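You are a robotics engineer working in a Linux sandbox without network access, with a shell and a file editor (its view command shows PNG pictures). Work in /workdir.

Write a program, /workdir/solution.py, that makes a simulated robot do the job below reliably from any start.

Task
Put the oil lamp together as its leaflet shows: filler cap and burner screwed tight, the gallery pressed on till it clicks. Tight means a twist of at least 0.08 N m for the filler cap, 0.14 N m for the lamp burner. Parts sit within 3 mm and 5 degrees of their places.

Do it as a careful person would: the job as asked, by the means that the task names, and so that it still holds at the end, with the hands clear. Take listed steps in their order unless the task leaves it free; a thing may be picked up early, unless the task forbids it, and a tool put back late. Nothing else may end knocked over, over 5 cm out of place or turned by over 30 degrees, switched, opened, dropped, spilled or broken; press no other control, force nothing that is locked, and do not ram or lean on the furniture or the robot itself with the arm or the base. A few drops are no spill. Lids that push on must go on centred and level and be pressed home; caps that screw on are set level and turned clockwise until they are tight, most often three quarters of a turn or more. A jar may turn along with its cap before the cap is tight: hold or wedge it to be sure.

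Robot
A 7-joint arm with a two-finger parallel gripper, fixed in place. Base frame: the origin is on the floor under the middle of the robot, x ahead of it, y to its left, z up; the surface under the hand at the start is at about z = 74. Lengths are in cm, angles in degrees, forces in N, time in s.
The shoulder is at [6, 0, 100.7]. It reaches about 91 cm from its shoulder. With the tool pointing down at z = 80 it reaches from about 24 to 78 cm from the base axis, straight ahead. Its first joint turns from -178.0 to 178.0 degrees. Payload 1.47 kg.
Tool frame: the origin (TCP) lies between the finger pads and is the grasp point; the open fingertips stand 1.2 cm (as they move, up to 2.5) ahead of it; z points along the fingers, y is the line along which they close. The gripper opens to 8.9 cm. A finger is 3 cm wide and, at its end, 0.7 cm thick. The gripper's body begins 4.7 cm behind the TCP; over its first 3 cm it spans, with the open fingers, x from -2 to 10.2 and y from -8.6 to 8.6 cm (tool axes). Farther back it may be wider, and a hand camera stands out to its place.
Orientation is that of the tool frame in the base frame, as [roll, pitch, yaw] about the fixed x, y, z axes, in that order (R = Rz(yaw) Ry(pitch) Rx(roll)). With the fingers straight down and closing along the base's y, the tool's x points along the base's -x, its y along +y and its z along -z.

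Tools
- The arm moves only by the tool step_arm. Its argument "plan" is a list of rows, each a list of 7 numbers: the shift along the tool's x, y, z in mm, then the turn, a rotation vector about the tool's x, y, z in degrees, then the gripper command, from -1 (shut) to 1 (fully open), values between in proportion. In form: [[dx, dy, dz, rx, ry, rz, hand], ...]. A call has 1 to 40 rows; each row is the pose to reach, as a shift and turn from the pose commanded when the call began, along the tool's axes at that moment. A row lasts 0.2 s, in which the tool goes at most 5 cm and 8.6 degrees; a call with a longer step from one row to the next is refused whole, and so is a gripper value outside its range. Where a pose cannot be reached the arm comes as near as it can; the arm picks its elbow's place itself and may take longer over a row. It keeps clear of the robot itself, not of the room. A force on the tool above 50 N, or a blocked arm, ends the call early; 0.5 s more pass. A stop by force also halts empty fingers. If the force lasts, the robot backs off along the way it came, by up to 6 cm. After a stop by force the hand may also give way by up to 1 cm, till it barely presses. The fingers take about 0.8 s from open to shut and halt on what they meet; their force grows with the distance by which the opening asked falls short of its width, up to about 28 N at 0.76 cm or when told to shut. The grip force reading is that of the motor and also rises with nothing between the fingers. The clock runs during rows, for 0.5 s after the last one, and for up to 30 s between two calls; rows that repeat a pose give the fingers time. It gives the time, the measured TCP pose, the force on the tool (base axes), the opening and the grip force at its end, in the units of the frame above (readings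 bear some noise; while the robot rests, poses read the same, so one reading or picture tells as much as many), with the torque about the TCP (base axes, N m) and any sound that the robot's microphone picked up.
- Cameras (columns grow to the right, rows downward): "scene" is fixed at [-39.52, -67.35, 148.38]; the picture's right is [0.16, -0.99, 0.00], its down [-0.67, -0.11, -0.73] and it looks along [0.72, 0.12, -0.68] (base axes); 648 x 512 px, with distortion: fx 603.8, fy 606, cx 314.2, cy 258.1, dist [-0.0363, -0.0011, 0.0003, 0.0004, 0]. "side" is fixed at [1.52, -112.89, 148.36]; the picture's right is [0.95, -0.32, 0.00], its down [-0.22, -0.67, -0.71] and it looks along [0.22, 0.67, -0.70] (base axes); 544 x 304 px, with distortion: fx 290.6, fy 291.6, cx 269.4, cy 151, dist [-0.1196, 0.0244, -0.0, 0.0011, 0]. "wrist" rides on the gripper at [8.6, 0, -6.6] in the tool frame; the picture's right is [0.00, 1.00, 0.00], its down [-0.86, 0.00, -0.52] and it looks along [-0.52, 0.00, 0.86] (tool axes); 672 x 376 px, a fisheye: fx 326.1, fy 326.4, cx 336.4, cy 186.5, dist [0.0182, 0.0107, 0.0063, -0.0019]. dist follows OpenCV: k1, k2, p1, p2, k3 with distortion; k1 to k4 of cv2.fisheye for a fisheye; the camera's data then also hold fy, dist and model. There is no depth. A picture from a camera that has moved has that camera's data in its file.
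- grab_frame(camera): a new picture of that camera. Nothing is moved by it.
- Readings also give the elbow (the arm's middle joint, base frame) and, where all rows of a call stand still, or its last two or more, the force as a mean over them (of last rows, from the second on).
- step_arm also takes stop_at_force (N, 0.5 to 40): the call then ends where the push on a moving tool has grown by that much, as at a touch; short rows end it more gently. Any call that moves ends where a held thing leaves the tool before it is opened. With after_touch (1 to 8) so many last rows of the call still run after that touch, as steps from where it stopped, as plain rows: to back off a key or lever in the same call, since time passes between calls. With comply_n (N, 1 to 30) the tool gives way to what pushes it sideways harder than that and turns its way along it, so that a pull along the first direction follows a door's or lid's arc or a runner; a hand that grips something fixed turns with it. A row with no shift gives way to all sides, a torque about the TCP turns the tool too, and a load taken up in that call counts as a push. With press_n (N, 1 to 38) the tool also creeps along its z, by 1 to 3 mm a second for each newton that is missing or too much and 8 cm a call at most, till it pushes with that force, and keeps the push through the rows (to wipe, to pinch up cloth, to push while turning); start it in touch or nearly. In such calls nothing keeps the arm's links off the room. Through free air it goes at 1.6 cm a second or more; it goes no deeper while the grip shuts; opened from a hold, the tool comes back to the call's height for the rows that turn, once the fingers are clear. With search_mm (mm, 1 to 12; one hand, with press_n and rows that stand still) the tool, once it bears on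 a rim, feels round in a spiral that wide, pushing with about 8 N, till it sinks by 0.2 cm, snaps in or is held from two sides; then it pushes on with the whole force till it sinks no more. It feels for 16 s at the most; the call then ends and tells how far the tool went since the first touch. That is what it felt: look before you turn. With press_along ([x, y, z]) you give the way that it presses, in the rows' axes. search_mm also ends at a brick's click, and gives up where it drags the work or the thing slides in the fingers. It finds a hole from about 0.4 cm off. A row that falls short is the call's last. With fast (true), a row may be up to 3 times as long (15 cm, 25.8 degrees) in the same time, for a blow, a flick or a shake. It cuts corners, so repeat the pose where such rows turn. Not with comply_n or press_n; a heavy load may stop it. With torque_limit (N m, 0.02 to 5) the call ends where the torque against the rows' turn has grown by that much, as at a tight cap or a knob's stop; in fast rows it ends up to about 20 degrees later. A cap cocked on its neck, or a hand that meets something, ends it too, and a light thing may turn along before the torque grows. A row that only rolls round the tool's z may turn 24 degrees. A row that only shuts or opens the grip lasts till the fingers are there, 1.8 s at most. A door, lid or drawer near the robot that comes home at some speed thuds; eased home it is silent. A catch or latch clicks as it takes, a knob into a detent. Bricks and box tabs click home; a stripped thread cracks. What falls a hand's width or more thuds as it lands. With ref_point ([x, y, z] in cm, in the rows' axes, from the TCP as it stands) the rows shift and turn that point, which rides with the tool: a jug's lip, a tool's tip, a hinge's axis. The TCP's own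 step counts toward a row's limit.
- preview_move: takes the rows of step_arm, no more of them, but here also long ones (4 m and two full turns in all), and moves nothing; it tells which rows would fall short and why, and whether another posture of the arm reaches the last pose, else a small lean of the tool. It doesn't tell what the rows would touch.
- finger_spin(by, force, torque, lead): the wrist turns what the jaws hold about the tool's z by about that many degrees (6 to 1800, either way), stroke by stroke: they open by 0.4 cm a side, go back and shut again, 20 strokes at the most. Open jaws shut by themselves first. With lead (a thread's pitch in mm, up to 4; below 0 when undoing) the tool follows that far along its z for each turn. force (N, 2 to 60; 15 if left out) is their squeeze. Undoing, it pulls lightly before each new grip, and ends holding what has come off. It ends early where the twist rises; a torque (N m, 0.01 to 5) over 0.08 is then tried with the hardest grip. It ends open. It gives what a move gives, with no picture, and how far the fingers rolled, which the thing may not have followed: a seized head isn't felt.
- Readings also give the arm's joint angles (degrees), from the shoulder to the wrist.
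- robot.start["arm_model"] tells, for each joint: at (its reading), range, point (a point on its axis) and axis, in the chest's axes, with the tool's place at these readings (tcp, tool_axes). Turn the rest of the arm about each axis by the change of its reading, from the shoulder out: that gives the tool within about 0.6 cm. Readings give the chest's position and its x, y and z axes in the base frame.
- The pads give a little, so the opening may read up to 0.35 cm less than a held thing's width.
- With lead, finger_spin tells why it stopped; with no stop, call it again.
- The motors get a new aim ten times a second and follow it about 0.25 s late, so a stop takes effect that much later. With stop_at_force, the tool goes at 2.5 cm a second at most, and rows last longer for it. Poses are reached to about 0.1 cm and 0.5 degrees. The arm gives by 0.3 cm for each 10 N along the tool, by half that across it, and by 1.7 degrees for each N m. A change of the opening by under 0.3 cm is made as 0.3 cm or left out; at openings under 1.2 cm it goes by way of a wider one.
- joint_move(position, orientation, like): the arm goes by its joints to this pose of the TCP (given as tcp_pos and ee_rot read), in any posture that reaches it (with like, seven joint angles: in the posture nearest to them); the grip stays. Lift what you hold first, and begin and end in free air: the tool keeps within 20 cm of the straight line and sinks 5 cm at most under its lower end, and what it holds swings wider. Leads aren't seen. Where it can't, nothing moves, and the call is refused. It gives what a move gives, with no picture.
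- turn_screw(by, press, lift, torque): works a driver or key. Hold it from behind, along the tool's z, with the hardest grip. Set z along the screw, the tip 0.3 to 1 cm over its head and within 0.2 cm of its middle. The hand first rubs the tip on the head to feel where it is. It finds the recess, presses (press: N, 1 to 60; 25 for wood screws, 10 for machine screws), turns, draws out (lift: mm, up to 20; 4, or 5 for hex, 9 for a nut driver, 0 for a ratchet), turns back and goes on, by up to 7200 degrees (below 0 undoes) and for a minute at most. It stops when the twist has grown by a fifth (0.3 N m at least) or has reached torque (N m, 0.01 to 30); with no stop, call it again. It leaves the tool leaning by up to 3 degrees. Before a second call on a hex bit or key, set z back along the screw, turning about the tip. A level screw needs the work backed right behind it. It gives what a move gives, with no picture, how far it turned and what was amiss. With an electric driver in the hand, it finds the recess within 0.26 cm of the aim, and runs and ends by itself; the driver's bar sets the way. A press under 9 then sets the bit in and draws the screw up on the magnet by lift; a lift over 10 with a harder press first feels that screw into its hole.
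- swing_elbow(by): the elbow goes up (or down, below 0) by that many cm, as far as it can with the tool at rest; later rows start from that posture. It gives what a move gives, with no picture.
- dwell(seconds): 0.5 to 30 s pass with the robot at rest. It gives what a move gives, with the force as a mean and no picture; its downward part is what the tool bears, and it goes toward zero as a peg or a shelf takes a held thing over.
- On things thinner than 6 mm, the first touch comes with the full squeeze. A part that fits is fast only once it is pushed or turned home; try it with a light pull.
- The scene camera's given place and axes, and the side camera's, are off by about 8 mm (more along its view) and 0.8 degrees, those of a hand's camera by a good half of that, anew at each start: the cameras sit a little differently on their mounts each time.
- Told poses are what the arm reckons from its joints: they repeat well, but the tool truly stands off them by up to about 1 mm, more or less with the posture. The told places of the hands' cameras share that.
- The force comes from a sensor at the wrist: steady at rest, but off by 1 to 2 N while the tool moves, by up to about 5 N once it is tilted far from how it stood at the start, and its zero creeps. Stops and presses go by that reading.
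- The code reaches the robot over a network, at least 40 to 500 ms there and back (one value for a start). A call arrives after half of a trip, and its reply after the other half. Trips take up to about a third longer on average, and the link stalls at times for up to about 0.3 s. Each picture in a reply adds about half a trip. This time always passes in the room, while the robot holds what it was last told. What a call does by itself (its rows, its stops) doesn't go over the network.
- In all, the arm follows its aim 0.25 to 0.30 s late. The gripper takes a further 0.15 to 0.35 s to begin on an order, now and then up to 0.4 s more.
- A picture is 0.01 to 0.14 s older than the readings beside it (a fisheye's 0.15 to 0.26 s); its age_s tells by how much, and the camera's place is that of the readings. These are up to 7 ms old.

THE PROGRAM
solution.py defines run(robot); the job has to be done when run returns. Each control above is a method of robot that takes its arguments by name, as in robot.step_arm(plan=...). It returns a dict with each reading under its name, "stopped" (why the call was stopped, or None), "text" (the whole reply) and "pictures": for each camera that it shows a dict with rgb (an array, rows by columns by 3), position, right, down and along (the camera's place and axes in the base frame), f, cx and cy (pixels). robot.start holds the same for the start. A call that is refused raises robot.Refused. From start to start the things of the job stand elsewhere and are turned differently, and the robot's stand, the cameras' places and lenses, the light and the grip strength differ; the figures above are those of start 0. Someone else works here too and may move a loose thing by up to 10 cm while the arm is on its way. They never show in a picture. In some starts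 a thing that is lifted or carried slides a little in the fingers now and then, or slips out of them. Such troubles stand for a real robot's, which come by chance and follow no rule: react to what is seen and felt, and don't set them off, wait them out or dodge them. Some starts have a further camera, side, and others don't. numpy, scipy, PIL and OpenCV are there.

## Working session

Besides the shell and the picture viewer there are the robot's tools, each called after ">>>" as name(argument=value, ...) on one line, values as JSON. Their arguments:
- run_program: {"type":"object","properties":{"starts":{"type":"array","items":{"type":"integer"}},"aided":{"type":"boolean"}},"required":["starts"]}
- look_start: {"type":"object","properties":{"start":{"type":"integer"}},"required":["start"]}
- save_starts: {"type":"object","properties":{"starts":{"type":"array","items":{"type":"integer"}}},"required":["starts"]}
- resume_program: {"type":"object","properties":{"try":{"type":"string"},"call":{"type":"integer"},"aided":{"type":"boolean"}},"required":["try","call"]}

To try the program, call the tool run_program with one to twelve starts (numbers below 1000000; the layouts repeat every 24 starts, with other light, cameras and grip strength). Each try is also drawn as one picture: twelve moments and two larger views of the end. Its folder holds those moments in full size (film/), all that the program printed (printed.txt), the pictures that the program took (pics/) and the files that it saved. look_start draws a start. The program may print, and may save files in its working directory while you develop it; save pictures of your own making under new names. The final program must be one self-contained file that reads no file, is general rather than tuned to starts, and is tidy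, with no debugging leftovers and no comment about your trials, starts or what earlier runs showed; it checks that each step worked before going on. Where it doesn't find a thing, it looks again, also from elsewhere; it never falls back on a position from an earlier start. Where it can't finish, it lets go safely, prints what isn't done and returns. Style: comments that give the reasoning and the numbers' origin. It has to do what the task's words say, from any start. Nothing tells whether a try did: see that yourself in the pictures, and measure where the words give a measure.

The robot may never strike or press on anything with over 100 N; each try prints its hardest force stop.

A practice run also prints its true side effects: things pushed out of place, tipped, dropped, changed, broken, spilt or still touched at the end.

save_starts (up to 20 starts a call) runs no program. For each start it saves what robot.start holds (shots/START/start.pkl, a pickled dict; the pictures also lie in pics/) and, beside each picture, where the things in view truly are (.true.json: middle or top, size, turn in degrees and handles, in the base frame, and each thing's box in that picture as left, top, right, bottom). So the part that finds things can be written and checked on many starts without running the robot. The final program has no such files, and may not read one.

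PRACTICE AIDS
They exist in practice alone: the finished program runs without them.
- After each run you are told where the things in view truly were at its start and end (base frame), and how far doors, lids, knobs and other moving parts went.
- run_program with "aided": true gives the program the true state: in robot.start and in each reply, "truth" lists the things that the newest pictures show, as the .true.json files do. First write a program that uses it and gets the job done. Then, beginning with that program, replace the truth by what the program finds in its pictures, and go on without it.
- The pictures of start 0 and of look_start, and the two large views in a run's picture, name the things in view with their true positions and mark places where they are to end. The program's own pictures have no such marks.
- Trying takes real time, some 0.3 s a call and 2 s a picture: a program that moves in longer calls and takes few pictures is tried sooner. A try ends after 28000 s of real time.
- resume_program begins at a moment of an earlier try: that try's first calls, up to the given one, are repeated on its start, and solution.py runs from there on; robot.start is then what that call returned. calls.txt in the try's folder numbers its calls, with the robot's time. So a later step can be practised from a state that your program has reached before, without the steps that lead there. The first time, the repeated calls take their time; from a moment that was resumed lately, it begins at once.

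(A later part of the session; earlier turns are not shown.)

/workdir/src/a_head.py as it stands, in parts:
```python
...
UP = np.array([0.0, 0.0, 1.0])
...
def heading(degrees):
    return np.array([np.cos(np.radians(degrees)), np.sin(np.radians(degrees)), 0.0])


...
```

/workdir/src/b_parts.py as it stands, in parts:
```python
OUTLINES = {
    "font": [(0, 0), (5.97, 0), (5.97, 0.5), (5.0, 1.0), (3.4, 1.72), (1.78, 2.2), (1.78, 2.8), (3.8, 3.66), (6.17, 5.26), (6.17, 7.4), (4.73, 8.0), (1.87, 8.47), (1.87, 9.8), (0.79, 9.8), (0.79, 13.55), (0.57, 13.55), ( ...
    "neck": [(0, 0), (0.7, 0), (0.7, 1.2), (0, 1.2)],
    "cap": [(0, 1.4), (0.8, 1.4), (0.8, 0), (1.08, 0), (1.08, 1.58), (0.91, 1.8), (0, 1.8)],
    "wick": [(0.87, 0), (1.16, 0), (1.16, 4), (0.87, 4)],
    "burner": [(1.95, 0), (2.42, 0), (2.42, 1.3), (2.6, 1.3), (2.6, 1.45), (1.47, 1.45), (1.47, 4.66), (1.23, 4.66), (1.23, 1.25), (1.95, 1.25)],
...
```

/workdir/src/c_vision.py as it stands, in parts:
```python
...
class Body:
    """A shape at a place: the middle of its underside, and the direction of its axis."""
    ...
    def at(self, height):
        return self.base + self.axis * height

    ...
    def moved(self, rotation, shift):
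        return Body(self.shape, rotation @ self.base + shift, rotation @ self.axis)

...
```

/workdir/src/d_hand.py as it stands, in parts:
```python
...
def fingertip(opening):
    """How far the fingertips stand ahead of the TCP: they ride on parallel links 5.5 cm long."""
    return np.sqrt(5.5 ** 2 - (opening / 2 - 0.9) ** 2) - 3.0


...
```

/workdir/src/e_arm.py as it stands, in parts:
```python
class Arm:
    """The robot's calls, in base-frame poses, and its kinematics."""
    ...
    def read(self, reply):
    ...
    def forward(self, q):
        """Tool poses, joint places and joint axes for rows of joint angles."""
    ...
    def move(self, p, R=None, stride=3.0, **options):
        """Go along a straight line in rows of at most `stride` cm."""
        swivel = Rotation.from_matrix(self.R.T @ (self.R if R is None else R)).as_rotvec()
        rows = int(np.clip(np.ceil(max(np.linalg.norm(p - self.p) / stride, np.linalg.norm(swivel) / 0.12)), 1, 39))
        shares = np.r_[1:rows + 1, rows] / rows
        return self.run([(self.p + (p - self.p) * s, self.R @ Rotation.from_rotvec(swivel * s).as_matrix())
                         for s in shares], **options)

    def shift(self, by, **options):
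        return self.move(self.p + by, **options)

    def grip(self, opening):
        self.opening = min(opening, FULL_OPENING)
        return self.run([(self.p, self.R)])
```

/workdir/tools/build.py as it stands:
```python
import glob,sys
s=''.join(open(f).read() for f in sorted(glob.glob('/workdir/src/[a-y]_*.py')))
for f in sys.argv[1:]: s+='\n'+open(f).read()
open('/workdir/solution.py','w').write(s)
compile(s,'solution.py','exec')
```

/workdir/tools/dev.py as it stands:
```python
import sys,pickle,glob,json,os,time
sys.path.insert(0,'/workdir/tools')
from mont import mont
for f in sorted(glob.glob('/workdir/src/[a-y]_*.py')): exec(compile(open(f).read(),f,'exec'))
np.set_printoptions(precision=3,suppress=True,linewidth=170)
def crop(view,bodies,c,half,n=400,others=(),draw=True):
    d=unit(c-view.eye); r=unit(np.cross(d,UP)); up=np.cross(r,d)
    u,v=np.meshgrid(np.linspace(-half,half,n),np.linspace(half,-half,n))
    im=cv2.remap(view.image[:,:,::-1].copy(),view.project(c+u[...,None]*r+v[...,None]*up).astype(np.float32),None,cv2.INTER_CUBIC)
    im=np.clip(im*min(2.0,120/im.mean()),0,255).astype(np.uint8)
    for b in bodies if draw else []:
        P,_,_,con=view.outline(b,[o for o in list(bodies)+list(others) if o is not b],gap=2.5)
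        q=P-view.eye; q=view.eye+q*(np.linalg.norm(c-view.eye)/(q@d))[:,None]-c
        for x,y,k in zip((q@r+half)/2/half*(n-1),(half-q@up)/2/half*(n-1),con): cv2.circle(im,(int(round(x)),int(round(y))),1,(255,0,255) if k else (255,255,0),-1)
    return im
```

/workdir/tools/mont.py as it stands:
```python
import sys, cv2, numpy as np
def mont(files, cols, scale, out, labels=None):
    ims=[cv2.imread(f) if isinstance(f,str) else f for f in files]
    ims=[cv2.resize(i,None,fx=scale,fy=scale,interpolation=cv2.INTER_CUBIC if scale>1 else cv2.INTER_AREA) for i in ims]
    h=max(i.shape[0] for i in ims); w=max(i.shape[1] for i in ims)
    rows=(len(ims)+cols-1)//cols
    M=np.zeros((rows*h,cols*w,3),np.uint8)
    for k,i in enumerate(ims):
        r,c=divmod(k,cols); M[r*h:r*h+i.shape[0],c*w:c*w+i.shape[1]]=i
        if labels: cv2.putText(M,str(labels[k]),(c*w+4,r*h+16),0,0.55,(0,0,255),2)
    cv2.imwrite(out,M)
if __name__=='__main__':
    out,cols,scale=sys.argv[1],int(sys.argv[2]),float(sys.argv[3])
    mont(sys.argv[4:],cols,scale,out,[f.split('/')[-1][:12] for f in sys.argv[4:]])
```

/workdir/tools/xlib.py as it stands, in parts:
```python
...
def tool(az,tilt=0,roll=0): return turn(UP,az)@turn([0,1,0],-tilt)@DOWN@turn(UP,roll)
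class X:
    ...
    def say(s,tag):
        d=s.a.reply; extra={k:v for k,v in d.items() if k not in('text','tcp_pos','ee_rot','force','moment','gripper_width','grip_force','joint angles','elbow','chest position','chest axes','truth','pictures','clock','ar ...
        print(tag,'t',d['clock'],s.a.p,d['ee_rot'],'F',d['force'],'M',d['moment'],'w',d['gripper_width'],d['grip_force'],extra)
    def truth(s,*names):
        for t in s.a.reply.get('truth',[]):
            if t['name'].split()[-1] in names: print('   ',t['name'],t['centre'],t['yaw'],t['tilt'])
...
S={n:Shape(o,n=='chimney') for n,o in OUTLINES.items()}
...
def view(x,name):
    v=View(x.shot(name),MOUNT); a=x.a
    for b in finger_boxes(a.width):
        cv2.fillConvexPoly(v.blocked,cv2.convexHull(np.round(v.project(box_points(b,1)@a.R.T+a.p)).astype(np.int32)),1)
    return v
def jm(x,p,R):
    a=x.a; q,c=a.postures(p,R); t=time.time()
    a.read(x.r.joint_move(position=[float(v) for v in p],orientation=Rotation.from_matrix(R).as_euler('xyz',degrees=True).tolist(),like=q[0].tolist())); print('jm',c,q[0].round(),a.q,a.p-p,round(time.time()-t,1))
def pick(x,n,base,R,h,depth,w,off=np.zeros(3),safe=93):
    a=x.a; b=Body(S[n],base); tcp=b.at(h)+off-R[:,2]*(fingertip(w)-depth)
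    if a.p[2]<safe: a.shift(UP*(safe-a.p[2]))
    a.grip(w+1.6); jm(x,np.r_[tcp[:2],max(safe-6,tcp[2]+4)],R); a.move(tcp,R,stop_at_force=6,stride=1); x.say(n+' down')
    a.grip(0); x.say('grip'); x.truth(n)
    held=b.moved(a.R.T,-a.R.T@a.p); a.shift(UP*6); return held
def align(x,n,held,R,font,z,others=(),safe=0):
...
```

```bash
cd /workdir; cat > tools/x2.py <<'EOF'
def run(robot):
    x=X(robot); a=x.a; a.opening=0
    a.grip(6.5); a.shift(UP*3); a.grip(3.3); x.say('closed'); x.truth('gallery')
    a.shift(-UP*3,stride=0.3,stop_at_force=4); x.say('touch'); view(x,'tips')
    for F in (10,18,26,34,38):
        a.run([(a.p,a.R)]*5,press_n=F,comply_n=2); x.say(f'press{F}'); x.truth('gallery','font')
    a.shift(UP*4); view(x,'gallery3'); x.truth('gallery','ring')
    font=Body(S['font'],[65.6,-4.65,74])
    oth=[Body(S['gallery'],font.at(10.6)),Body(S['ring'],font.at(10.1)),Body(S['burner'],font.at(8.65)),Body(S['wick'],font.at(9.8))]
    R=tool(20,0,90)
    held=pick(x,'spreader',[51.7,22.6,75],R,2.7,0.7,1.9,safe=96)
    a.shift(UP*8)
    R=tool(-4,0,90)
    f,b=align(x,'spreader',held,R,font,14.6,oth)
    a.shift(-UP*3.5,stride=0.3,stop_at_force=3); x.say('in'); x.truth('spreader'); view(x,'spr_in')
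    a.shift(-UP*0.5,stride=0.1,stop_at_force=8); x.say('in2'); x.truth('spreader')
    a.grip(3.4); a.shift(UP*5); view(x,'spr_done'); x.truth('spreader')
    R=tool(-40,0,90)
    held=pick(x,'chimney',[51.3,-37.4,75],R,13,1.5,3.7,safe=100)
    a.shift(UP*10)
    R=tool(-4,0,90)
    f,b=align(x,'chimney',held,R,font,16.0,oth)
    a.shift(-UP*5,stride=0.5,stop_at_force=3); x.say('in'); x.truth('chimney'); view(x,'chi_in')
    a.shift(-UP*0.5,stride=0.1,stop_at_force=8); x.say('in2'); x.truth('chimney')
    a.grip(5.5); a.shift(UP*5); view(x,'chi_done'); x.truth('chimney')
EOF
python3 tools/build.py tools/xlib.py tools/x2.py
```

```text
(no output)
```

>>> resume_program(try="015_start1", call=123, aided=true)

```text
start 1: the program ran to its end; ended at 387 s after 48 calls; force stops 2, the hardest at 50 N; side effects: none; picture: runs/016_start1/film.png
truly, at the start (base frame, cm): lamp font middle [65.9, -4.7, 80.8], turned -162.0 degrees; tube wick middle [73.4, 13.8, 77.0], turned 68.0 degrees; shade ring middle [71.1, 29.6, 75.9], turned 86.0 degrees; flame spreader middle [51.7, 22.6, 76.7], turned 163.0 degrees; lamp chimney middle [51.3, -37.4, 82.2], turned 69.0 degrees; lamp shade middle [71.3, -25.5, 79.5], turned -20.0 degrees; dust cover middle [67.2, -42.6, 76.4], turned 97.0 degrees; filler cap middle [57.5, 26.0, 75.9], turned 156.0 degrees; lamp burner middle [51.8, 33.6, 77.3], turned 118.0 degrees; chimney gallery middle [64.7, 14.2, 76.5], turned -81.0 degrees; burner board middle [62.6, 23.2, 75.3], turned -95.0 degrees
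truly, at the end (base frame, cm): lamp font middle [65.6, -4.7, 80.8], turned 152.0 degrees; tube wick middle [65.6, -4.6, 85.8], turned 6.0 degrees; shade ring middle [65.6, -4.7, 85.1], turned 68.0 degrees; flame spreader middle [65.6, -4.7, 87.7], turned 139.0 degrees; lamp chimney middle [65.6, -4.6, 93.3], turned 105.0 degrees; lamp shade middle [71.3, -25.5, 79.5], turned -20.0 degrees; dust cover middle [67.2, -42.6, 76.4], turned 97.0 degrees; filler cap middle [61.4, -2.4, 83.1], turned -160.0 degrees; lamp burner middle [65.6, -4.7, 85.0], turned 42.0 degrees; chimney gallery middle [65.6, -4.7, 86.1], turned 87.0 degrees; burner board middle [62.6, 23.2, 75.3], turned -95.0 degrees; shade board middle [63.7, -32.2, 74.5], turned -93.0 degrees; treat puzzle leaflet middle [91.9, 20.0, 87.3], turned -90.0 degrees; oil lamp leaflet middle [91.5, -31.5, 87.3], turned -89.0 degrees
e force on the tool changed by as much as was asked; the commanded pose now lies on the row's line, as far along as the tool got"}
    flame spreader [65.6, -4.7, 87.7] 139.0 0
in2 t 354.9 [65.62 -4.65 90.48] [-179.9, 0.2, -93.9] F [-0.4, -0.1, 0.0] M [0.01, -0.03, 0.0] w 1.87 28.1 {'stopped': "stopped in row 6: the force on the tool changed by as much as was asked; the commanded pose now lies on the row's line, as far along as the tool got", 'stops so far': '2, the hardest at 50 N', 'stopped in row 6': "the force on the tool changed by as much as was asked; the commanded pose now lies on the row's line, as far along as the tool got"}
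    flame spreader [65.6, -4.7, 87.7] 139.0 0
    flame spreader [65.6, -4.7, 87.7] 139.0 0
jm [0.234] [-40.  24.  -0.  90.  -0.  66.  90.] [-38.   23.7  -2.   90.2   0.8  65.9  89.8] [-0.13 -0.07  0.  ] 1.0
chimney down t 366.6 [ 51.41 -37.31  88.98] [179.7, -0.1, -130.0] F [-0.3, 0.6, -0.3] M [-0.09, -0.04, 0.0] w 5.37 0.1 {'stops so far': '2, the hardest at 50 N'}
grip t 368.7 [ 51.42 -37.31  89.  ] [179.7, -0.1, -130.0] F [-0.4, 0.5, -0.4] M [-0.09, -0.08, 0.0] w 3.77 27.9 {'mean force': [-0.32, 0.52, -0.32], 'stops so far': '2, the hardest at 50 N'}
    lamp chimney [51.4, -37.4, 82.3] 69.0 0
jm [0.226] [-4. 26. -0. 66. -0. 88. 90.] [-4.2 25.9 -0.3 66.2  0.2 87.7 89.6] [-0.009  0.056  0.08 ] 1.6
  inhand shift [ 0.047  0.055 -0.258] axis [-0.003 -0.005  1.   ] font [65.552 -4.66  74.   ] err [0.059 0.157]
    lamp font [65.6, -4.7, 80.8] 152.0 0
    lamp chimney [65.5, -4.7, 97.1] 105.0 0
  inhand shift [ 0.068  0.037 -0.189] axis [-0.004 -0.001  1.   ] font [65.517 -4.734 74.   ] err [-0.103 -0.075]
    lamp font [65.6, -4.7, 80.8] 152.0 0
    lamp chimney [65.7, -4.5, 97.2] 105.0 0
in t 380.0 [ 65.62  -4.44 100.09] [179.9, -0.3, -94.1] F [-0.7, 0.0, 0.0] M [0.0, -0.07, 0.0] w 3.77 28.0 {'stopped': "stopped in row 10: the force on the tool changed by as much as was asked; the commanded pose now lies on the row's line, as far along as the tool got", 'stops so far': '2, the hardest at 50 N', 'stopped in row 10': "the force on the tool changed by as much as was asked; the commanded pose now lies on the row's line, as far along as the tool got"}
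    lamp chimney [65.6, -4.6, 93.3] 105.0 0
in2 t 382.6 [ 65.64  -4.49 100.08] [179.9, -0.1, -94.0] F [-2.1, -0.1, 6.6] M [0.05, 0.13, 0.0] w 3.77 28.0 {'stops so far': '2, the hardest at 50 N'}
    lamp chimney [65.6, -4.6, 93.3] 105.0 0
    lamp chimney [65.6, -4.6, 93.3] 105.0 0
```

```bash
cd /workdir; sed -e "s/'stops so far': '[^']*'//; s/\"stopped in row \([0-9]*\): the force on the tool changed[^\"]*\"/STOP\1/; s/'stopped in row [0-9]*': \"[^\"]*\"//" runs/016_start1/printed.txt | head -42 | cut -c1-300; cat > tools/show.py <<'EOF'
exec(open('/workdir/tools/dev.py').read())
ims=[pickle.load(open(f,'rb'))['pic']['rgb'][::-1,::-1,::-1].copy() for f in sys.argv[1:]]
mont(ims,2,1,'/workdir/v/a.png',[os.path.basename(f) for f in sys.argv[1:]])
EOF
python3 tools/show.py runs/016_start1/{tips,gallery3,spreader0,spr_done,chimney0,chi_done}.pkl
```

```text
closed t 311.7 [65.53 -4.8  91.25] [180.0, 0.0, 90.2] F [-0.2, -0.1, -0.5] M [0.01, -0.03, 0.0] w 3.33 0.1 {'mean force': [-0.11, -0.03, -0.56]}
    chimney gallery [65.6, -4.7, 86.2] 87.0 0
touch t 313.8 [65.61 -4.79 90.16] [180.0, 0.0, 90.2] F [-1.0, 0.0, 0.8] M [0.03, -0.05, 0.0] w 3.33 0.2 {'stopped': STOP6, }
press10 t 316.1 [65.65 -4.8  90.13] [179.7, 0.0, 90.2] F [-3.2, 0.5, 10.6] M [0.02, 0.12, 0.01] w 3.37 1.7 {'mean force': [-3.17, 0.16, 8.42]}
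    lamp font [65.6, -4.6, 80.8] 152.0 0
    chimney gallery [65.6, -4.7, 86.2] 87.0 0
press18 t 318.9 [65.64 -4.79 89.98] [-179.9, 0.0, 90.3] F [-2.9, 1.2, 16.1] M [-0.06, 0.11, -0.02] w 3.2 1.6 {'mean force': [-3.33, 0.54, 15.27], 'heard': 'snap'}
    lamp font [65.6, -4.6, 80.8] 152.0 0
    chimney gallery [65.6, -4.7, 86.1] 87.0 0
press26 t 320.7 [65.73 -4.77 89.98] [-179.3, 0.4, 90.3] F [-1.7, 0.5, 24.8] M [0.04, 0.1, -0.01] w 3.26 3.8 {'mean force': [-2.94, 0.69, 23.02]}
    lamp font [65.6, -4.6, 80.8] 152.0 0
    chimney gallery [65.6, -4.7, 86.1] 87.0 0
press34 t 322.5 [65.84 -4.82 90.06] [-179.7, 0.7, 90.3] F [-0.2, 0.2, 0.1] M [0.0, -0.02, 0.0] w 3.4 0.2 {'stopped': 'stopped in row 5: the force on the tool passed its limit at 50 N (the readings are from after the stop); the commanded pose is now the measured one', 'mean force': [-3.89, 0.67, 31.5
    lamp font [65.6, -4.6, 80.8] 152.0 0
    chimney gallery [65.6, -4.6, 86.1] 87.0 0
press38 t 324.5 [66.1  -4.81 90.02] [179.6, 1.0, 90.0] F [-0.9, 0.1, 2.0] M [-0.01, -0.02, 0.01] w 3.26 0.0 {'stopped': 'stopped in row 5: the force on the tool passed its limit at 50 N (the readings are from after the stop); the commanded pose is now the measured one', 'mean force': [-6.07, 0.44, 1
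    lamp font [65.6, -4.7, 80.8] 152.0 0
    chimney gallery [65.6, -4.7, 86.1] 87.0 0
    shade ring [65.6, -4.7, 85.1] 68.0 0
    chimney gallery [65.6, -4.7, 86.1] 87.0 0
jm [0.302] [ 26.  12.   0. 114.  -0.  54.  96.] [ 29.   11.6  -2.9 114.    0.7  54.4  95.9] [ 0.01 -0.05  0.  ] 2.3
spreader down t 339.2 [51.73 22.59 79.47] [-180.0, 0.0, -70.0] F [-0.3, 0.2, 0.2] M [-0.02, -0.05, 0.0] w 3.6 0.1 {}
grip t 340.9 [51.73 22.59 79.48] [-180.0, 0.0, -70.0] F [-0.4, 0.1, 0.4] M [-0.01, -0.04, 0.0] w 1.87 27.8 {'mean force': [-0.23, 0.16, 0.29], }
    flame spreader [51.7, 22.6, 76.7] 163.0 0
jm [0.225] [-4. 26. -0. 85. -0. 70. 90.] [-3.5 25.8 -1.3 84.3  0.4 69.9 89.1] [ 0.047 -0.169  0.   ] 1.2
  inhand shift [ 0.009  0.023 -0.047] axis [-0.006  0.003  1.   ] font [65.504 -4.601 73.994] err [ 0.012 -0.119]
    lamp font [65.6, -4.7, 80.8] 152.0 0
    flame spreader [65.5, -4.5, 90.3] 139.0 0
  inhand shift [-0.037  0.038  0.011] axis [-0.005 -0.005  1.   ] font [65.52  -4.624 73.992] err [-0.018 -0.03 ]
    lamp font [65.6, -4.7, 80.8] 152.0 0
    flame spreader [65.6, -4.7, 90.3] 139.0 0
in t 352.3 [65.61 -4.65 90.48] [-179.9, 0.2, -93.9] F [-0.4, 0.1, 0.2] M [-0.01, -0.03, 0.0] w 1.87 27.3 {'stopped': STOP11, , }
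    flame spreader [65.6, -4.7, 87.7] 139.0 0
in2 t 354.9 [65.62 -4.65 90.48] [-179.9, 0.2, -93.9] F [-0.4, -0.1, 0.0] M [0.01, -0.03, 0.0] w 1.87 28.1 {'stopped': STOP6, , }
    flame spreader [65.6, -4.7, 87.7] 139.0 0
    flame spreader [65.6, -4.7, 87.7] 139.0 0
jm [0.234] [-40.  24.  -0.  90.  -0.  66.  90.] [-38.   23.7  -2.   90.2   0.8  65.9  89.8] [-0.13 -0.07  0.  ] 1.0
chimney down t 366.6 [ 51.41 -37.31  88.98] [179.7, -0.1, -130.0] F [-0.3, 0.6, -0.3] M [-0.09, -0.04, 0.0] w 5.37 0.1 {}
grip t 368.7 [ 51.42 -37.31  89.  ] [179.7, -0.1, -130.0] F [-0.4, 0.5, -0.4] M [-0.09, -0.08, 0.0] w 3.77 27.9 {'mean force': [-0.32, 0.52, -0.32], }
    lamp chimney [51.4, -37.4, 82.3] 69.0 0
jm [0.226] [-4. 26. -0. 66. -0. 88. 90.] [-4.2 25.9 -0.3 66.2  0.2 87.7 89.6] [-0.009  0.056  0.08 ] 1.6
  inhand shift [ 0.047  0.055 -0.258] axis [-0.003 -0.005  1.   ] font [65.552 -4.66  74.   ] err [0.059 0.157]
```

View /workdir/v/a.png

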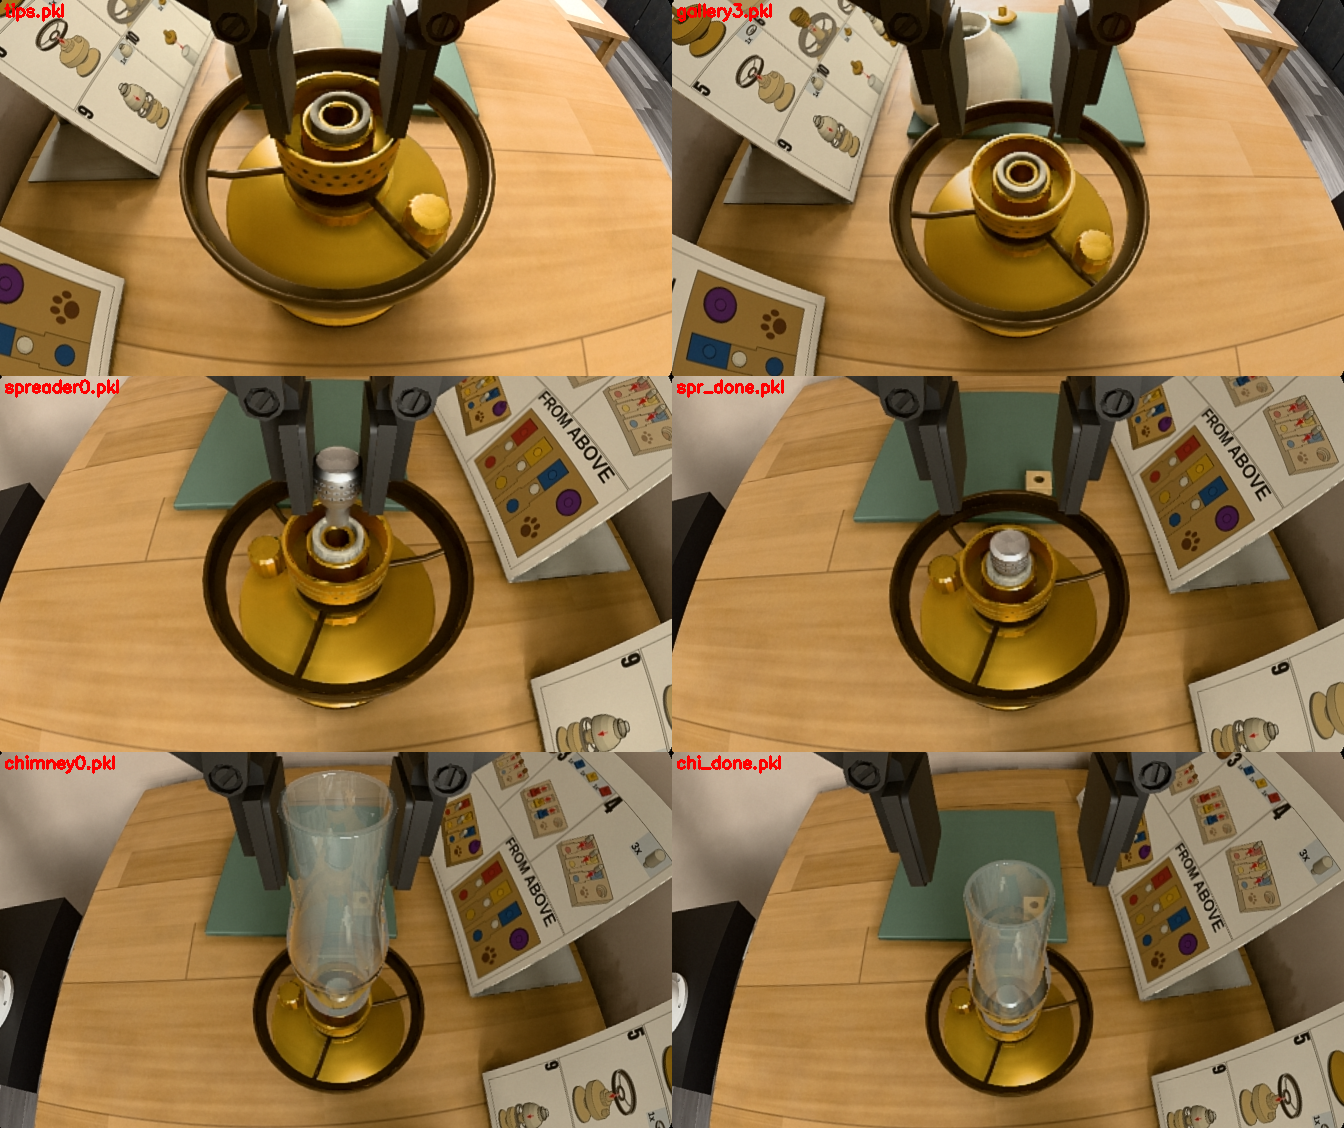

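```bash
cd /workdir; tail -n 2 runs/016_start1/calls.txt; python3 - <<'EOF'
import re
s=open('/workdir/tools/xlib.py').read()
s=s.replace("""and v is not None and 'joints allow' not in k}""","""and v is not None and 'joints allow' not in k and 'stops so' not in k and 'stopped in' not in k}; extra={k:(v[:50] if isinstance(v,str) else v) for k,v in extra.items()}""")
open('/workdir/tools/xlib.py','w').write(s)
EOF
cat > tools/x3.py <<'EOF'
def run(robot):
    x=X(robot); a=x.a
    font=Body(S['font'],[65.6,-4.65,74])
    oth=[Body(S['gallery'],font.at(10.6)),Body(S['ring'],font.at(10.1)),Body(S['burner'],font.at(8.65)),Body(S['wick'],font.at(9.8))]
    a.shift(np.array([-10,0,5]))
    R=tool(-21,55,0)
    b=Body(S['shade'],[71.3,-25.5,75]); tcp=b.at(9.1)-R[:,2]*(fingertip(6.5)-1.4)
    a.grip(8.5); jm(x,tcp+[-8,0,22],R); jm(x,tcp+UP*6,R); view(x,'shade_pre'); a.move(tcp,R,stop_at_force=6,stride=1); x.say('down')
    a.grip(0); x.say('grip'); x.truth('shade')
    held=b.moved(a.R.T,-a.R.T@a.p); a.shift(UP*8); a.run([(a.p,a.R)]*3); x.say('lifted'); x.truth('shade')
    a.shift(UP*20)
    R=tool(-4,55,0)
    f,b=align(x,'shade',held,R,font,27.6,oth)
    a.shift(-UP*10,stride=1,stop_at_force=4); x.say('half'); x.truth('shade'); view(x,'shade_half')
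    a.shift(-UP*8,stride=0.5,stop_at_force=4); x.say('in'); x.truth('shade'); view(x,'shade_in')
    a.grip(8.5); a.shift(-a.R[:,2]*8); view(x,'shade_done'); x.truth('shade','chimney')
    R=tool(-35,0,90)
    held=pick(x,'cover',[67.2,-42.6,75],R,2.0,0.6,1.4,safe=105)
    view(x,'cover_held')
    a.shift(np.array([-6,3,24]))
    R=tool(-4,0,90)
    f,b=align(x,'cover',held,R,font,27.6,oth+[Body(S['shade'],font.at(11))])
    a.shift(-UP*3,stride=0.3,stop_at_force=3); x.say('in'); x.truth('cover'); view(x,'cover_in')
    a.grip(3.4); a.shift(UP*4); view(x,'cover_done'); x.truth('cover','chimney','shade')
EOF
python3 tools/build.py tools/xlib.py tools/x3.py
```

```text
170 386.0 s step_arm
171 386.3 s grab_frame
```

>>> resume_program(try="016_start1", call=171, aided=true)

```text
start 1: the program crashed; ended at 431 s after 25 calls; force stops 2, the hardest at 50 N; side effects: none; picture: runs/017_start1/film.png
truly, at the start (base frame, cm): lamp font middle [65.9, -4.7, 80.8], turned -162.0 degrees; tube wick middle [73.4, 13.8, 77.0], turned 68.0 degrees; shade ring middle [71.1, 29.6, 75.9], turned 86.0 degrees; flame spreader middle [51.7, 22.6, 76.7], turned 163.0 degrees; lamp chimney middle [51.3, -37.4, 82.2], turned 69.0 degrees; lamp shade middle [71.3, -25.5, 79.5], turned -20.0 degrees; dust cover middle [67.2, -42.6, 76.4], turned 97.0 degrees; filler cap middle [57.5, 26.0, 75.9], turned 156.0 degrees; lamp burner middle [51.8, 33.6, 77.3], turned 118.0 degrees; chimney gallery middle [64.7, 14.2, 76.5], turned -81.0 degrees; burner board middle [62.6, 23.2, 75.3], turned -95.0 degrees
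truly, at the end (base frame, cm): lamp font middle [65.6, -4.7, 80.8], turned 152.0 degrees; tube wick middle [65.6, -4.6, 85.8], turned 6.0 degrees; shade ring middle [65.6, -4.7, 85.1], turned 67.0 degrees; flame spreader middle [65.6, -4.7, 87.7], turned 130.0 degrees; lamp chimney middle [65.6, -4.7, 93.3], turned 101.0 degrees; lamp shade middle [65.5, -4.6, 89.6], turned -5.0 degrees; dust cover middle [67.2, -42.6, 76.4], turned 97.0 degrees; filler cap middle [61.4, -2.4, 83.1], turned -160.0 degrees; lamp burner middle [65.6, -4.7, 85.0], turned 42.0 degrees; chimney gallery middle [65.6, -4.7, 86.1], turned 87.0 degrees; burner board middle [62.6, 23.2, 75.3], turned -95.0 degrees; shade board middle [63.7, -32.2, 74.5], turned -93.0 degrees
 1.1] M [-0.23, -0.29, -0.25] w 6.49 27.8 {'mean force': [-0.12, 1.91, 0.45]}
    lamp shade [71.3, -25.5, 79.5] -21.0 0
lifted t 404.9 [ 70.87 -25.32  92.44] [180.0, -55.2, -21.0] F [0.0, 2.0, -3.0] M [-0.19, -0.09, -0.23] w 6.49 27.8 {'mean force': [-0.12, 2.0, -2.87]}
    lamp shade [71.3, -25.5, 87.4] -21.0 0
jm [0.094] [ -4.  -9.  -0. 126.   2.   8.  -2.] [ -4.   -8.6  -0.4 125.9   2.    7.8  -2.4] [ 0.02  -0.088 -0.052] 2.2
  inhand shift [ 0.023  0.08  -0.082] axis [0.008 0.    1.   ] font [65.547 -4.635 74.001] err [0.014 0.076]
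    lamp font [65.6, -4.7, 80.8] 152.0 0
    lamp shade [65.6, -4.6, 106.2] -3.0 0
  inhand shift [-0.014  0.059 -0.066] axis [ 0.008 -0.     1.   ] font [65.517 -4.661 74.   ] err [-0.019 -0.091]
    lamp font [65.6, -4.7, 80.8] 152.0 0
    lamp shade [65.6, -4.5, 106.2] -3.0 0
half t 419.2 [ 65.24  -4.41 101.22] [-179.7, -55.1, -4.3] F [0.0, 1.5, -2.8] M [-0.12, -0.07, -0.19] w 6.49 27.4 {}
    lamp shade [65.7, -4.4, 96.2] -4.0 0
in t 423.2 [65.24 -4.37 95.57] [-179.5, -55.2, -4.5] F [-0.6, 1.9, -1.5] M [-0.04, -0.18, -0.2] w 6.49 28.0 {'stopped': 'stopped in row 13: the force on the tool changed b'}
    lamp shade [65.7, -4.4, 90.5] -3.0 0
    lamp chimney [65.6, -4.7, 93.3] 101.0 0
    lamp shade [65.5, -4.6, 89.6] -5.0 0
Traceback (most recent call last):
  File "solution.py", line 455, in run
    held=pick(x,'cover',[67.2,-42.6,75],R,2.0,0.6,1.4,safe=105)
  File "solution.py", line 423, in pick
    a.grip(w+1.6); jm(x,np.r_[tcp[:2],max(safe-6,tcp[2]+4)],R); a.move(tcp,R,stop_at_force=6,stride=1); x.say(n+' down')
                   ~~^^^^^^^^^^^^^^^^^^^^^^^^^^^^^^^^^^^^^^^^^
  File "solution.py", line 419, in jm
    a.read(x.r.joint_move(position=[float(v) for v in p],orientation=Rotation.from_matrix(R).as_euler('xyz',degrees=True).tolist(),like=q[0].tolist())); print('jm',c,q[0].round(),a.q,a.p-p,round(time.time()-t,1))
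           ~~~~~~~~~~~~~~^^^^^^^^^^^^^^^^^^^^^^^^^^^^^^^^^^^^^^^^^^^^^^^^^^^^^^^^^^^^^^^^^^^^^^^^^^^^^^^^^^^^^^^^^^^^^^^^^^^^^^^^^^^^^^^^^^^^^^^^^^^^^
Refused: it found no way there; nothing moved
```

```bash
cd /workdir; tail -n 6 runs/017_start1/calls.txt; cat > tools/x3.py <<'EOF'
def run(robot):
    x=X(robot); a=x.a
    font=Body(S['font'],[65.6,-4.65,74])
    oth=[Body(S['gallery'],font.at(10.6)),Body(S['ring'],font.at(10.1)),Body(S['burner'],font.at(8.65)),Body(S['wick'],font.at(9.8))]
    R=tool(-35,25,0)
    held=pick(x,'cover',[67.2,-42.6,75],R,2.6,0.8,1.4,safe=100)
    view(x,'cover_held')
    a.shift(np.array([-6,3,22]))
    R=tool(-4,25,0)
    f,b=align(x,'cover',held,R,font,27.6,oth+[Body(S['shade'],font.at(11))])
    a.shift(-UP*3,stride=0.3,stop_at_force=3); x.say('in'); x.truth('cover'); view(x,'cover_in')
    a.grip(3.4); a.shift(UP*4); view(x,'cover_done'); x.truth('cover','chimney','shade')
    a.grip(8.88)
    for k,(az,t,z) in enumerate([(-4,60,104),(-4,85,97)]):
        R=tool(az,t,0); jm(x,np.r_[font.base[:2]-heading(az)[:2]*12,z],R); view(x,f'end{k}')
EOF
python3 tools/build.py tools/xlib.py tools/x3.py
```

```text
190 423.5 s grab_frame
191 425.1 s step_arm
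192 426.7 s step_arm
193 427.0 s grab_frame
194 428.6 s step_arm
195 430.5 s step_arm
```

>>> resume_program(try="017_start1", call=194, aided=true)

```text
start 1: the program ran to its end; ended at 470 s after 22 calls; force stops 0; side effects: none; picture: runs/018_start1/film.png
truly, at the start (base frame, cm): lamp font middle [65.9, -4.7, 80.8], turned -162.0 degrees; tube wick middle [73.4, 13.8, 77.0], turned 68.0 degrees; shade ring middle [71.1, 29.6, 75.9], turned 86.0 degrees; flame spreader middle [51.7, 22.6, 76.7], turned 163.0 degrees; lamp chimney middle [51.3, -37.4, 82.2], turned 69.0 degrees; lamp shade middle [71.3, -25.5, 79.5], turned -20.0 degrees; dust cover middle [67.2, -42.6, 76.4], turned 97.0 degrees; filler cap middle [57.5, 26.0, 75.9], turned 156.0 degrees; lamp burner middle [51.8, 33.6, 77.3], turned 118.0 degrees; chimney gallery middle [64.7, 14.2, 76.5], turned -81.0 degrees; burner board middle [62.6, 23.2, 75.3], turned -95.0 degrees
truly, at the end (base frame, cm): lamp font middle [65.6, -4.7, 80.8], turned 152.0 degrees; shade ring middle [65.6, -4.7, 85.1], turned 67.0 degrees; flame spreader middle [65.6, -4.7, 87.7], turned 130.0 degrees; lamp chimney middle [65.6, -4.6, 93.3], turned 101.0 degrees; lamp shade middle [65.5, -4.8, 89.6], turned -3.0 degrees; dust cover middle [65.6, -4.6, 101.2], turned 128.0 degrees; filler cap middle [61.4, -2.4, 83.1], turned -160.0 degrees; lamp burner middle [65.6, -4.7, 85.0], turned 42.0 degrees; chimney gallery middle [65.6, -4.7, 86.1], turned 87.0 degrees; burner board middle [62.6, 23.2, 75.3], turned -95.0 degrees; shade board middle [63.7, -32.2, 74.5], turned -93.0 degrees
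jm [0.] [-35.  38.  -0.  77.  -0.  40.   0.] [-33.8  38.1  -1.4  76.8   1.3  40.2  -0.6] [-0.033 -0.011 -0.03 ] 1.3
cover down t 441.3 [ 66.63 -42.21  79.07] [-180.0, -25.0, -34.9] F [-0.6, 1.1, -0.2] M [-0.15, -0.09, -0.04] w 3.03 0.1 {}
grip t 442.9 [ 66.63 -42.21  79.11] [-180.0, -25.0, -34.9] F [-0.5, 1.3, 0.0] M [-0.18, -0.11, -0.05] w 1.39 27.8 {'mean force': [-0.52, 1.36, -0.17]}
    dust cover [67.2, -42.6, 76.4] 97.0 0
jm [0.] [ -5.   3.   0. 104.   0.  48.  -1.] [-14.5   2.9  10.  103.8  -0.4  48.1  -0.4] [ 0.019 -0.132 -0.04 ] 2.1
  inhand shift [-0.197 -0.056  0.086] axis [0.012 0.003 1.   ] font [65.441 -4.501 74.   ] err [-0.017  0.03 ]
    lamp font [65.6, -4.7, 80.8] 152.0 0
    dust cover [65.6, -4.6, 103.1] 128.0 0
  inhand shift [-0.144  0.095  0.079] axis [ 0.011 -0.012  1.   ] font [65.532 -4.698 74.   ] err [ 0.07  -0.143]
    lamp font [65.6, -4.7, 80.8] 152.0 0
    dust cover [65.6, -4.5, 103.1] 128.0 0
in t 456.9 [ 64.92  -4.46 103.9 ] [-179.8, -24.8, -4.0] F [-1.1, 1.1, 0.2] M [-0.14, -0.15, -0.06] w 1.39 28.1 {'stopped': 'stopped in row 9: the force on the tool changed by'}
    dust cover [65.6, -4.5, 101.2] 128.0 0
    lamp chimney [65.6, -4.6, 93.3] 101.0 0
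    lamp shade [65.5, -4.8, 89.6] -3.0 0
    dust cover [65.6, -4.6, 101.2] 128.0 0
jm [inf] [ -2. -22.  -2. 160.   0. -18.  -1.] [ -1.2 -22.4  -3.  159.7   2.2 -17.2  -2.7] [ 0.001 -0.057  0.08 ] 1.3
jm [inf] [ -5.  22.  -0. 160.  -1. -87.   0.] [ 67.   90.5 -86.3 159.4  -1.5 -88.3  89.1] [-0.019  0.023  0.02 ] 2.5
```

```bash
cd /workdir; python3 tools/show.py runs/017_start1/{shade0,shade_half}.pkl runs/018_start1/{cover_held,cover0,end0,end1}.pkl
```

```text
(no output)
```

View /workdir/v/a.png

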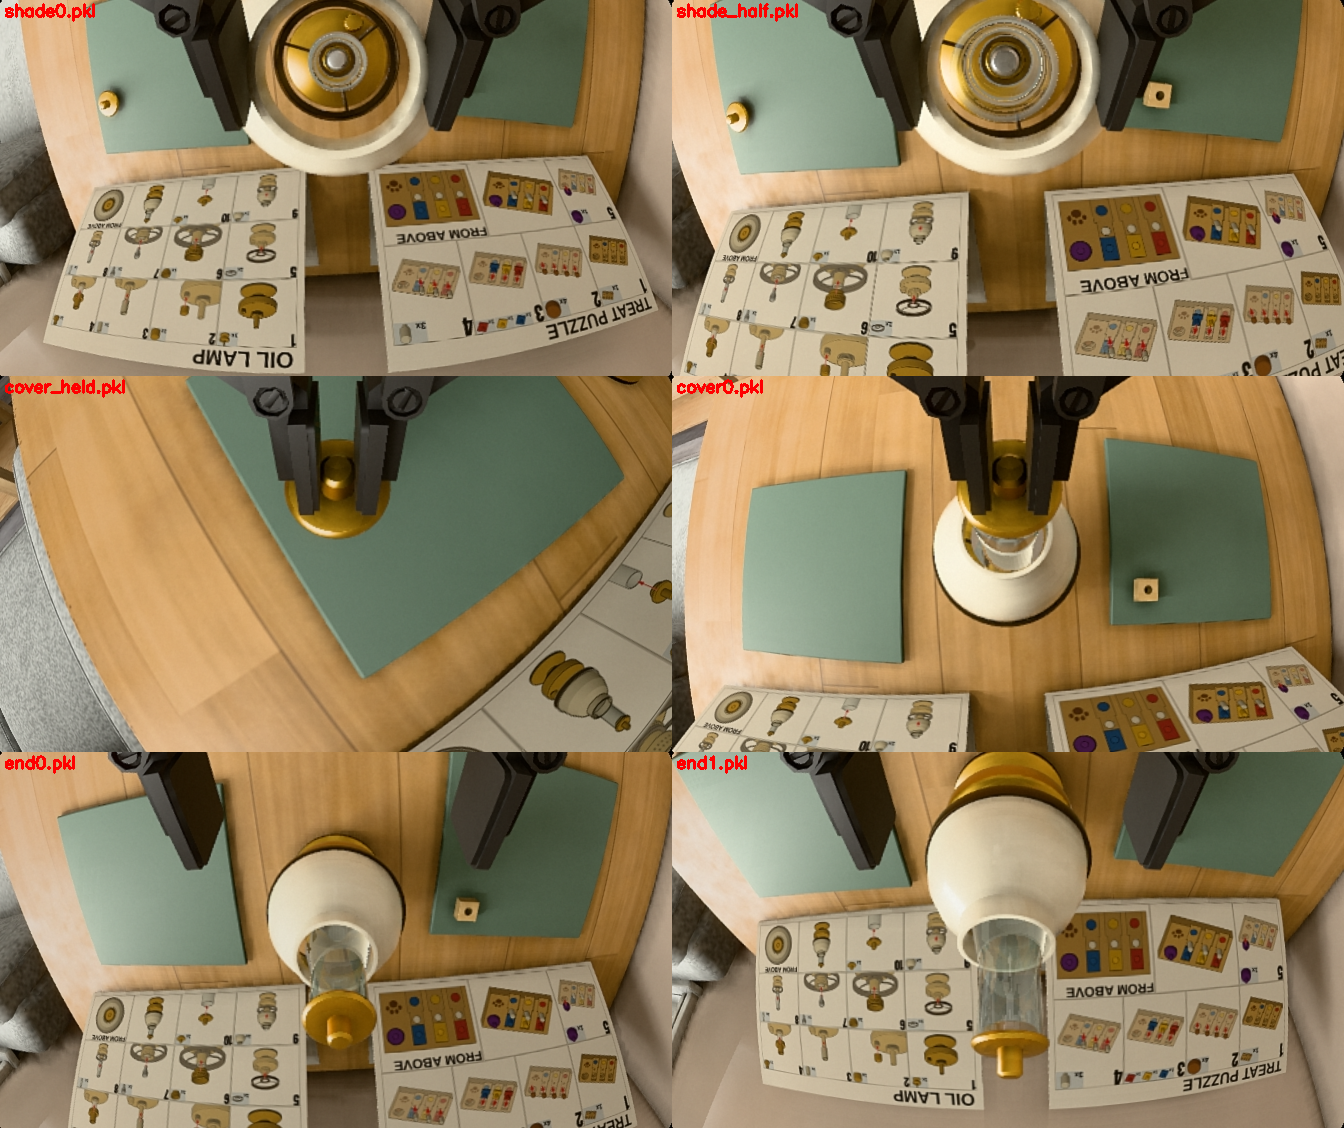

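```bash
cd /workdir; cat > /tmp/k.py <<'EOF'
exec(open('/workdir/tools/dev.py').read())
class R: start=pickle.load(open('shots/1/start.pkl','rb'))
a=Arm(R); print(a.limits); print([k for k in R.start])
for q4 in range(-20,170,15):
    p,Rr,pv,h=a.forward([0,0,0,q4,0,0,0]); print(q4,np.linalg.norm(pv[0,5]-pv[0,1]).round(1),end='; ')
p,Rr,pv,h=a.forward([0,0,0,0,0,0,0]); print(); print(p,Rr,pv,h)
for s in range(24):
    st=pickle.load(open(f'shots/{s}/start.pkl','rb')); T={}
    for k in (s,s+24):
        for f in glob.glob(f'shots/{k}/pics/*.true.json'):
            for t in json.load(open(f))['things']: T[t['name']]=t
    f=np.array(T['lamp font']['centre'])
    print(s,'tcp',np.round(st['tcp_pos']),list(st['pictures']),'font',f[:2],len(T),[n for n in T if n.split()[-1] not in OUTLINES and 'board' not in n and 'leaflet' not in n])
EOF
python3 /tmp/k.py
```

```text
[[-175. -116. -175.   -3. -175.  -95. -175.]
 [ 175.  118.  175.  181.  175.  178.  175.]]
['stopped', 'text', 'clock', 'tcp_pos', 'ee_rot', 'force', 'moment', 'gripper_width', 'grip_force', 'joint angles', 'elbow', 'chest position', 'chest axes', 'pictures', 'arm_model']
-20 60.4; -5 63.0; 10 64.5; 25 64.9; 40 64.2; 55 62.4; 70 59.5; 85 55.7; 100 50.9; 115 45.2; 130 38.8; 145 31.8; 160 24.2; 
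[[ -4.073  -0.001 188.937]] [[[-1. -0.  0.]
  [ 0. -1. -0.]
  [ 0. -0.  1.]]] [[[  6.02    0.    100.71 ]
  [  6.02    0.    100.71 ]
  [  6.021  -0.005 130.006]
  [ 11.276   0.    130.013]
  [  3.531   0.005 164.256]
  [  3.531   0.005 164.256]
  [ -4.072  -0.003 173.957]]] [[[ 0.  0.  1.]
  [-0.  1.  0.]
  [ 0.  0.  1.]
  [-0.  1. -0.]
  [-0. -0.  1.]
  [-0.  1.  0.]
  [ 0. -0.  1.]]]
0 tcp [ 20. -48. 108.] ['scene', 'wrist', 'side'] font [ 40.2 -46.8] 11 []
1 tcp [ 40.  24. 105.] ['scene', 'wrist', 'side'] font [65.9 -4.7] 11 []
2 tcp [ 35.  16. 104.] ['scene', 'wrist', 'side'] font [71.1 -4.7] 12 []
3 tcp [  2. -49. 107.] ['scene', 'wrist', 'side'] font [ 45.3 -52.1] 11 []
4 tcp [ 19. -32. 112.] ['scene', 'wrist', 'side'] font [ 39.5 -51. ] 10 []
5 tcp [ 42. -19. 104.] ['scene', 'wrist', 'side'] font [68.4 -5.4] 11 []
6 tcp [ 40. -23. 106.] ['scene', 'wrist', 'side'] font [ 65.7 -19. ] 11 []
7 tcp [ 28. -34. 105.] ['scene', 'wrist', 'side'] font [ 32.9 -51. ] 11 []
8 tcp [ 38.  19. 107.] ['scene', 'wrist', 'side'] font [56.2 43. ] 11 []
9 tcp [ 44.  21. 110.] ['scene', 'wrist', 'side'] font [ 69.1 -15.1] 11 []
10 tcp [ 47.   7. 103.] ['scene', 'wrist', 'side'] font [66.7 -2.2] 12 []
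11 tcp [ 47.  24. 109.] ['scene', 'wrist', 'side'] font [70.6 -3.9] 12 []
12 tcp [ 35. -21. 111.] ['scene', 'wrist', 'side'] font [ 68.3 -21.5] 11 []
13 tcp [  4. -47. 108.] ['scene', 'wrist', 'side'] font [ 34.2 -55.5] 12 []
14 tcp [ 46. -21. 108.] ['scene', 'wrist', 'side'] font [ 67.9 -15.2] 12 []
15 tcp [ -2. -41. 110.] ['scene', 'wrist', 'side'] font [ 42.9 -57. ] 11 []
16 tcp [ 45. -12. 103.] ['scene', 'wrist', 'side'] font [ 45.3 -49.3] 12 []
17 tcp [ 37. -25. 112.] ['scene', 'wrist', 'side'] font [64.4 -6. ] 11 []
18 tcp [ 26. -39. 104.] ['scene', 'wrist', 'side'] font [ 43.9 -59.5] 12 []
19 tcp [ 37.  14. 110.] ['scene', 'wrist', 'side'] font [ 64.4 -15. ] 11 []
20 tcp [ 37.   8. 108.] ['scene', 'wrist', 'side'] font [71.1 -4.8] 10 []
21 tcp [ 34. -41. 109.] ['scene', 'wrist', 'side'] font [ 35.3 -53.9] 11 []
22 tcp [ 38.  11. 113.] ['scene', 'wrist', 'side'] font [68.7 -4.3] 10 []
23 tcp [ 40. -20. 104.] ['scene', 'wrist', 'side'] font [ 68.9 -16.2] 10 []
```

```bash
cd /workdir; cat > /tmp/k.py <<'EOF'
exec(open('/workdir/tools/dev.py').read())
st=pickle.load(open('shots/1/start.pkl','rb')); print(st['text'][:1500]); print({k:(v if k!='rgb' else v.shape) for k,v in st['pictures']['wrist'].items()})
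ims=[]
for s in range(24):
    st=pickle.load(open(f'shots/{s}/start.pkl','rb')); ims.append(st['pictures']['scene']['rgb'][:,:,::-1].copy())
mont(ims,6,0.42,'v/a.png',list(range(24)))
EOF
python3 /tmp/k.py
```

```text
clock: 0.0
tcp_pos: [39.79, 23.64, 104.93]
ee_rot: [-180.0, 0.0, 180.0]
force: [0.0, 0.0, 0.0]
moment: [0.0, 0.0, 0.0]
gripper_width: 8.87
grip_force: 0.2
joint angles: [46.5, -13.2, -10.2, 117.1, -2.4, 76.0, -142.9]
elbow: [5.49, -1.9, 130.4]
chest position: [0.02, -0.0, 100.71]
chest axes: [[1.0, 0.0, 0.0], [0.0, 1.0, 0.0], [0.0, 0.0, 1.0]]
{'position': array([ 31.14,  23.61, 111.59]), 'right': array([-0.001,  1.   ,  0.001]), 'down': array([ 0.856, -0.   ,  0.517]), 'along': array([ 0.517,  0.001, -0.856]), 'f': 326.1, 'cx': 336.4, 'cy': 186.5, 'fy': 326.4, 'dist': array([ 0.018,  0.011,  0.006, -0.002]), 'model': 'fisheye', 'age_s': 0.211, 'rgb': (376, 672, 3)}
```

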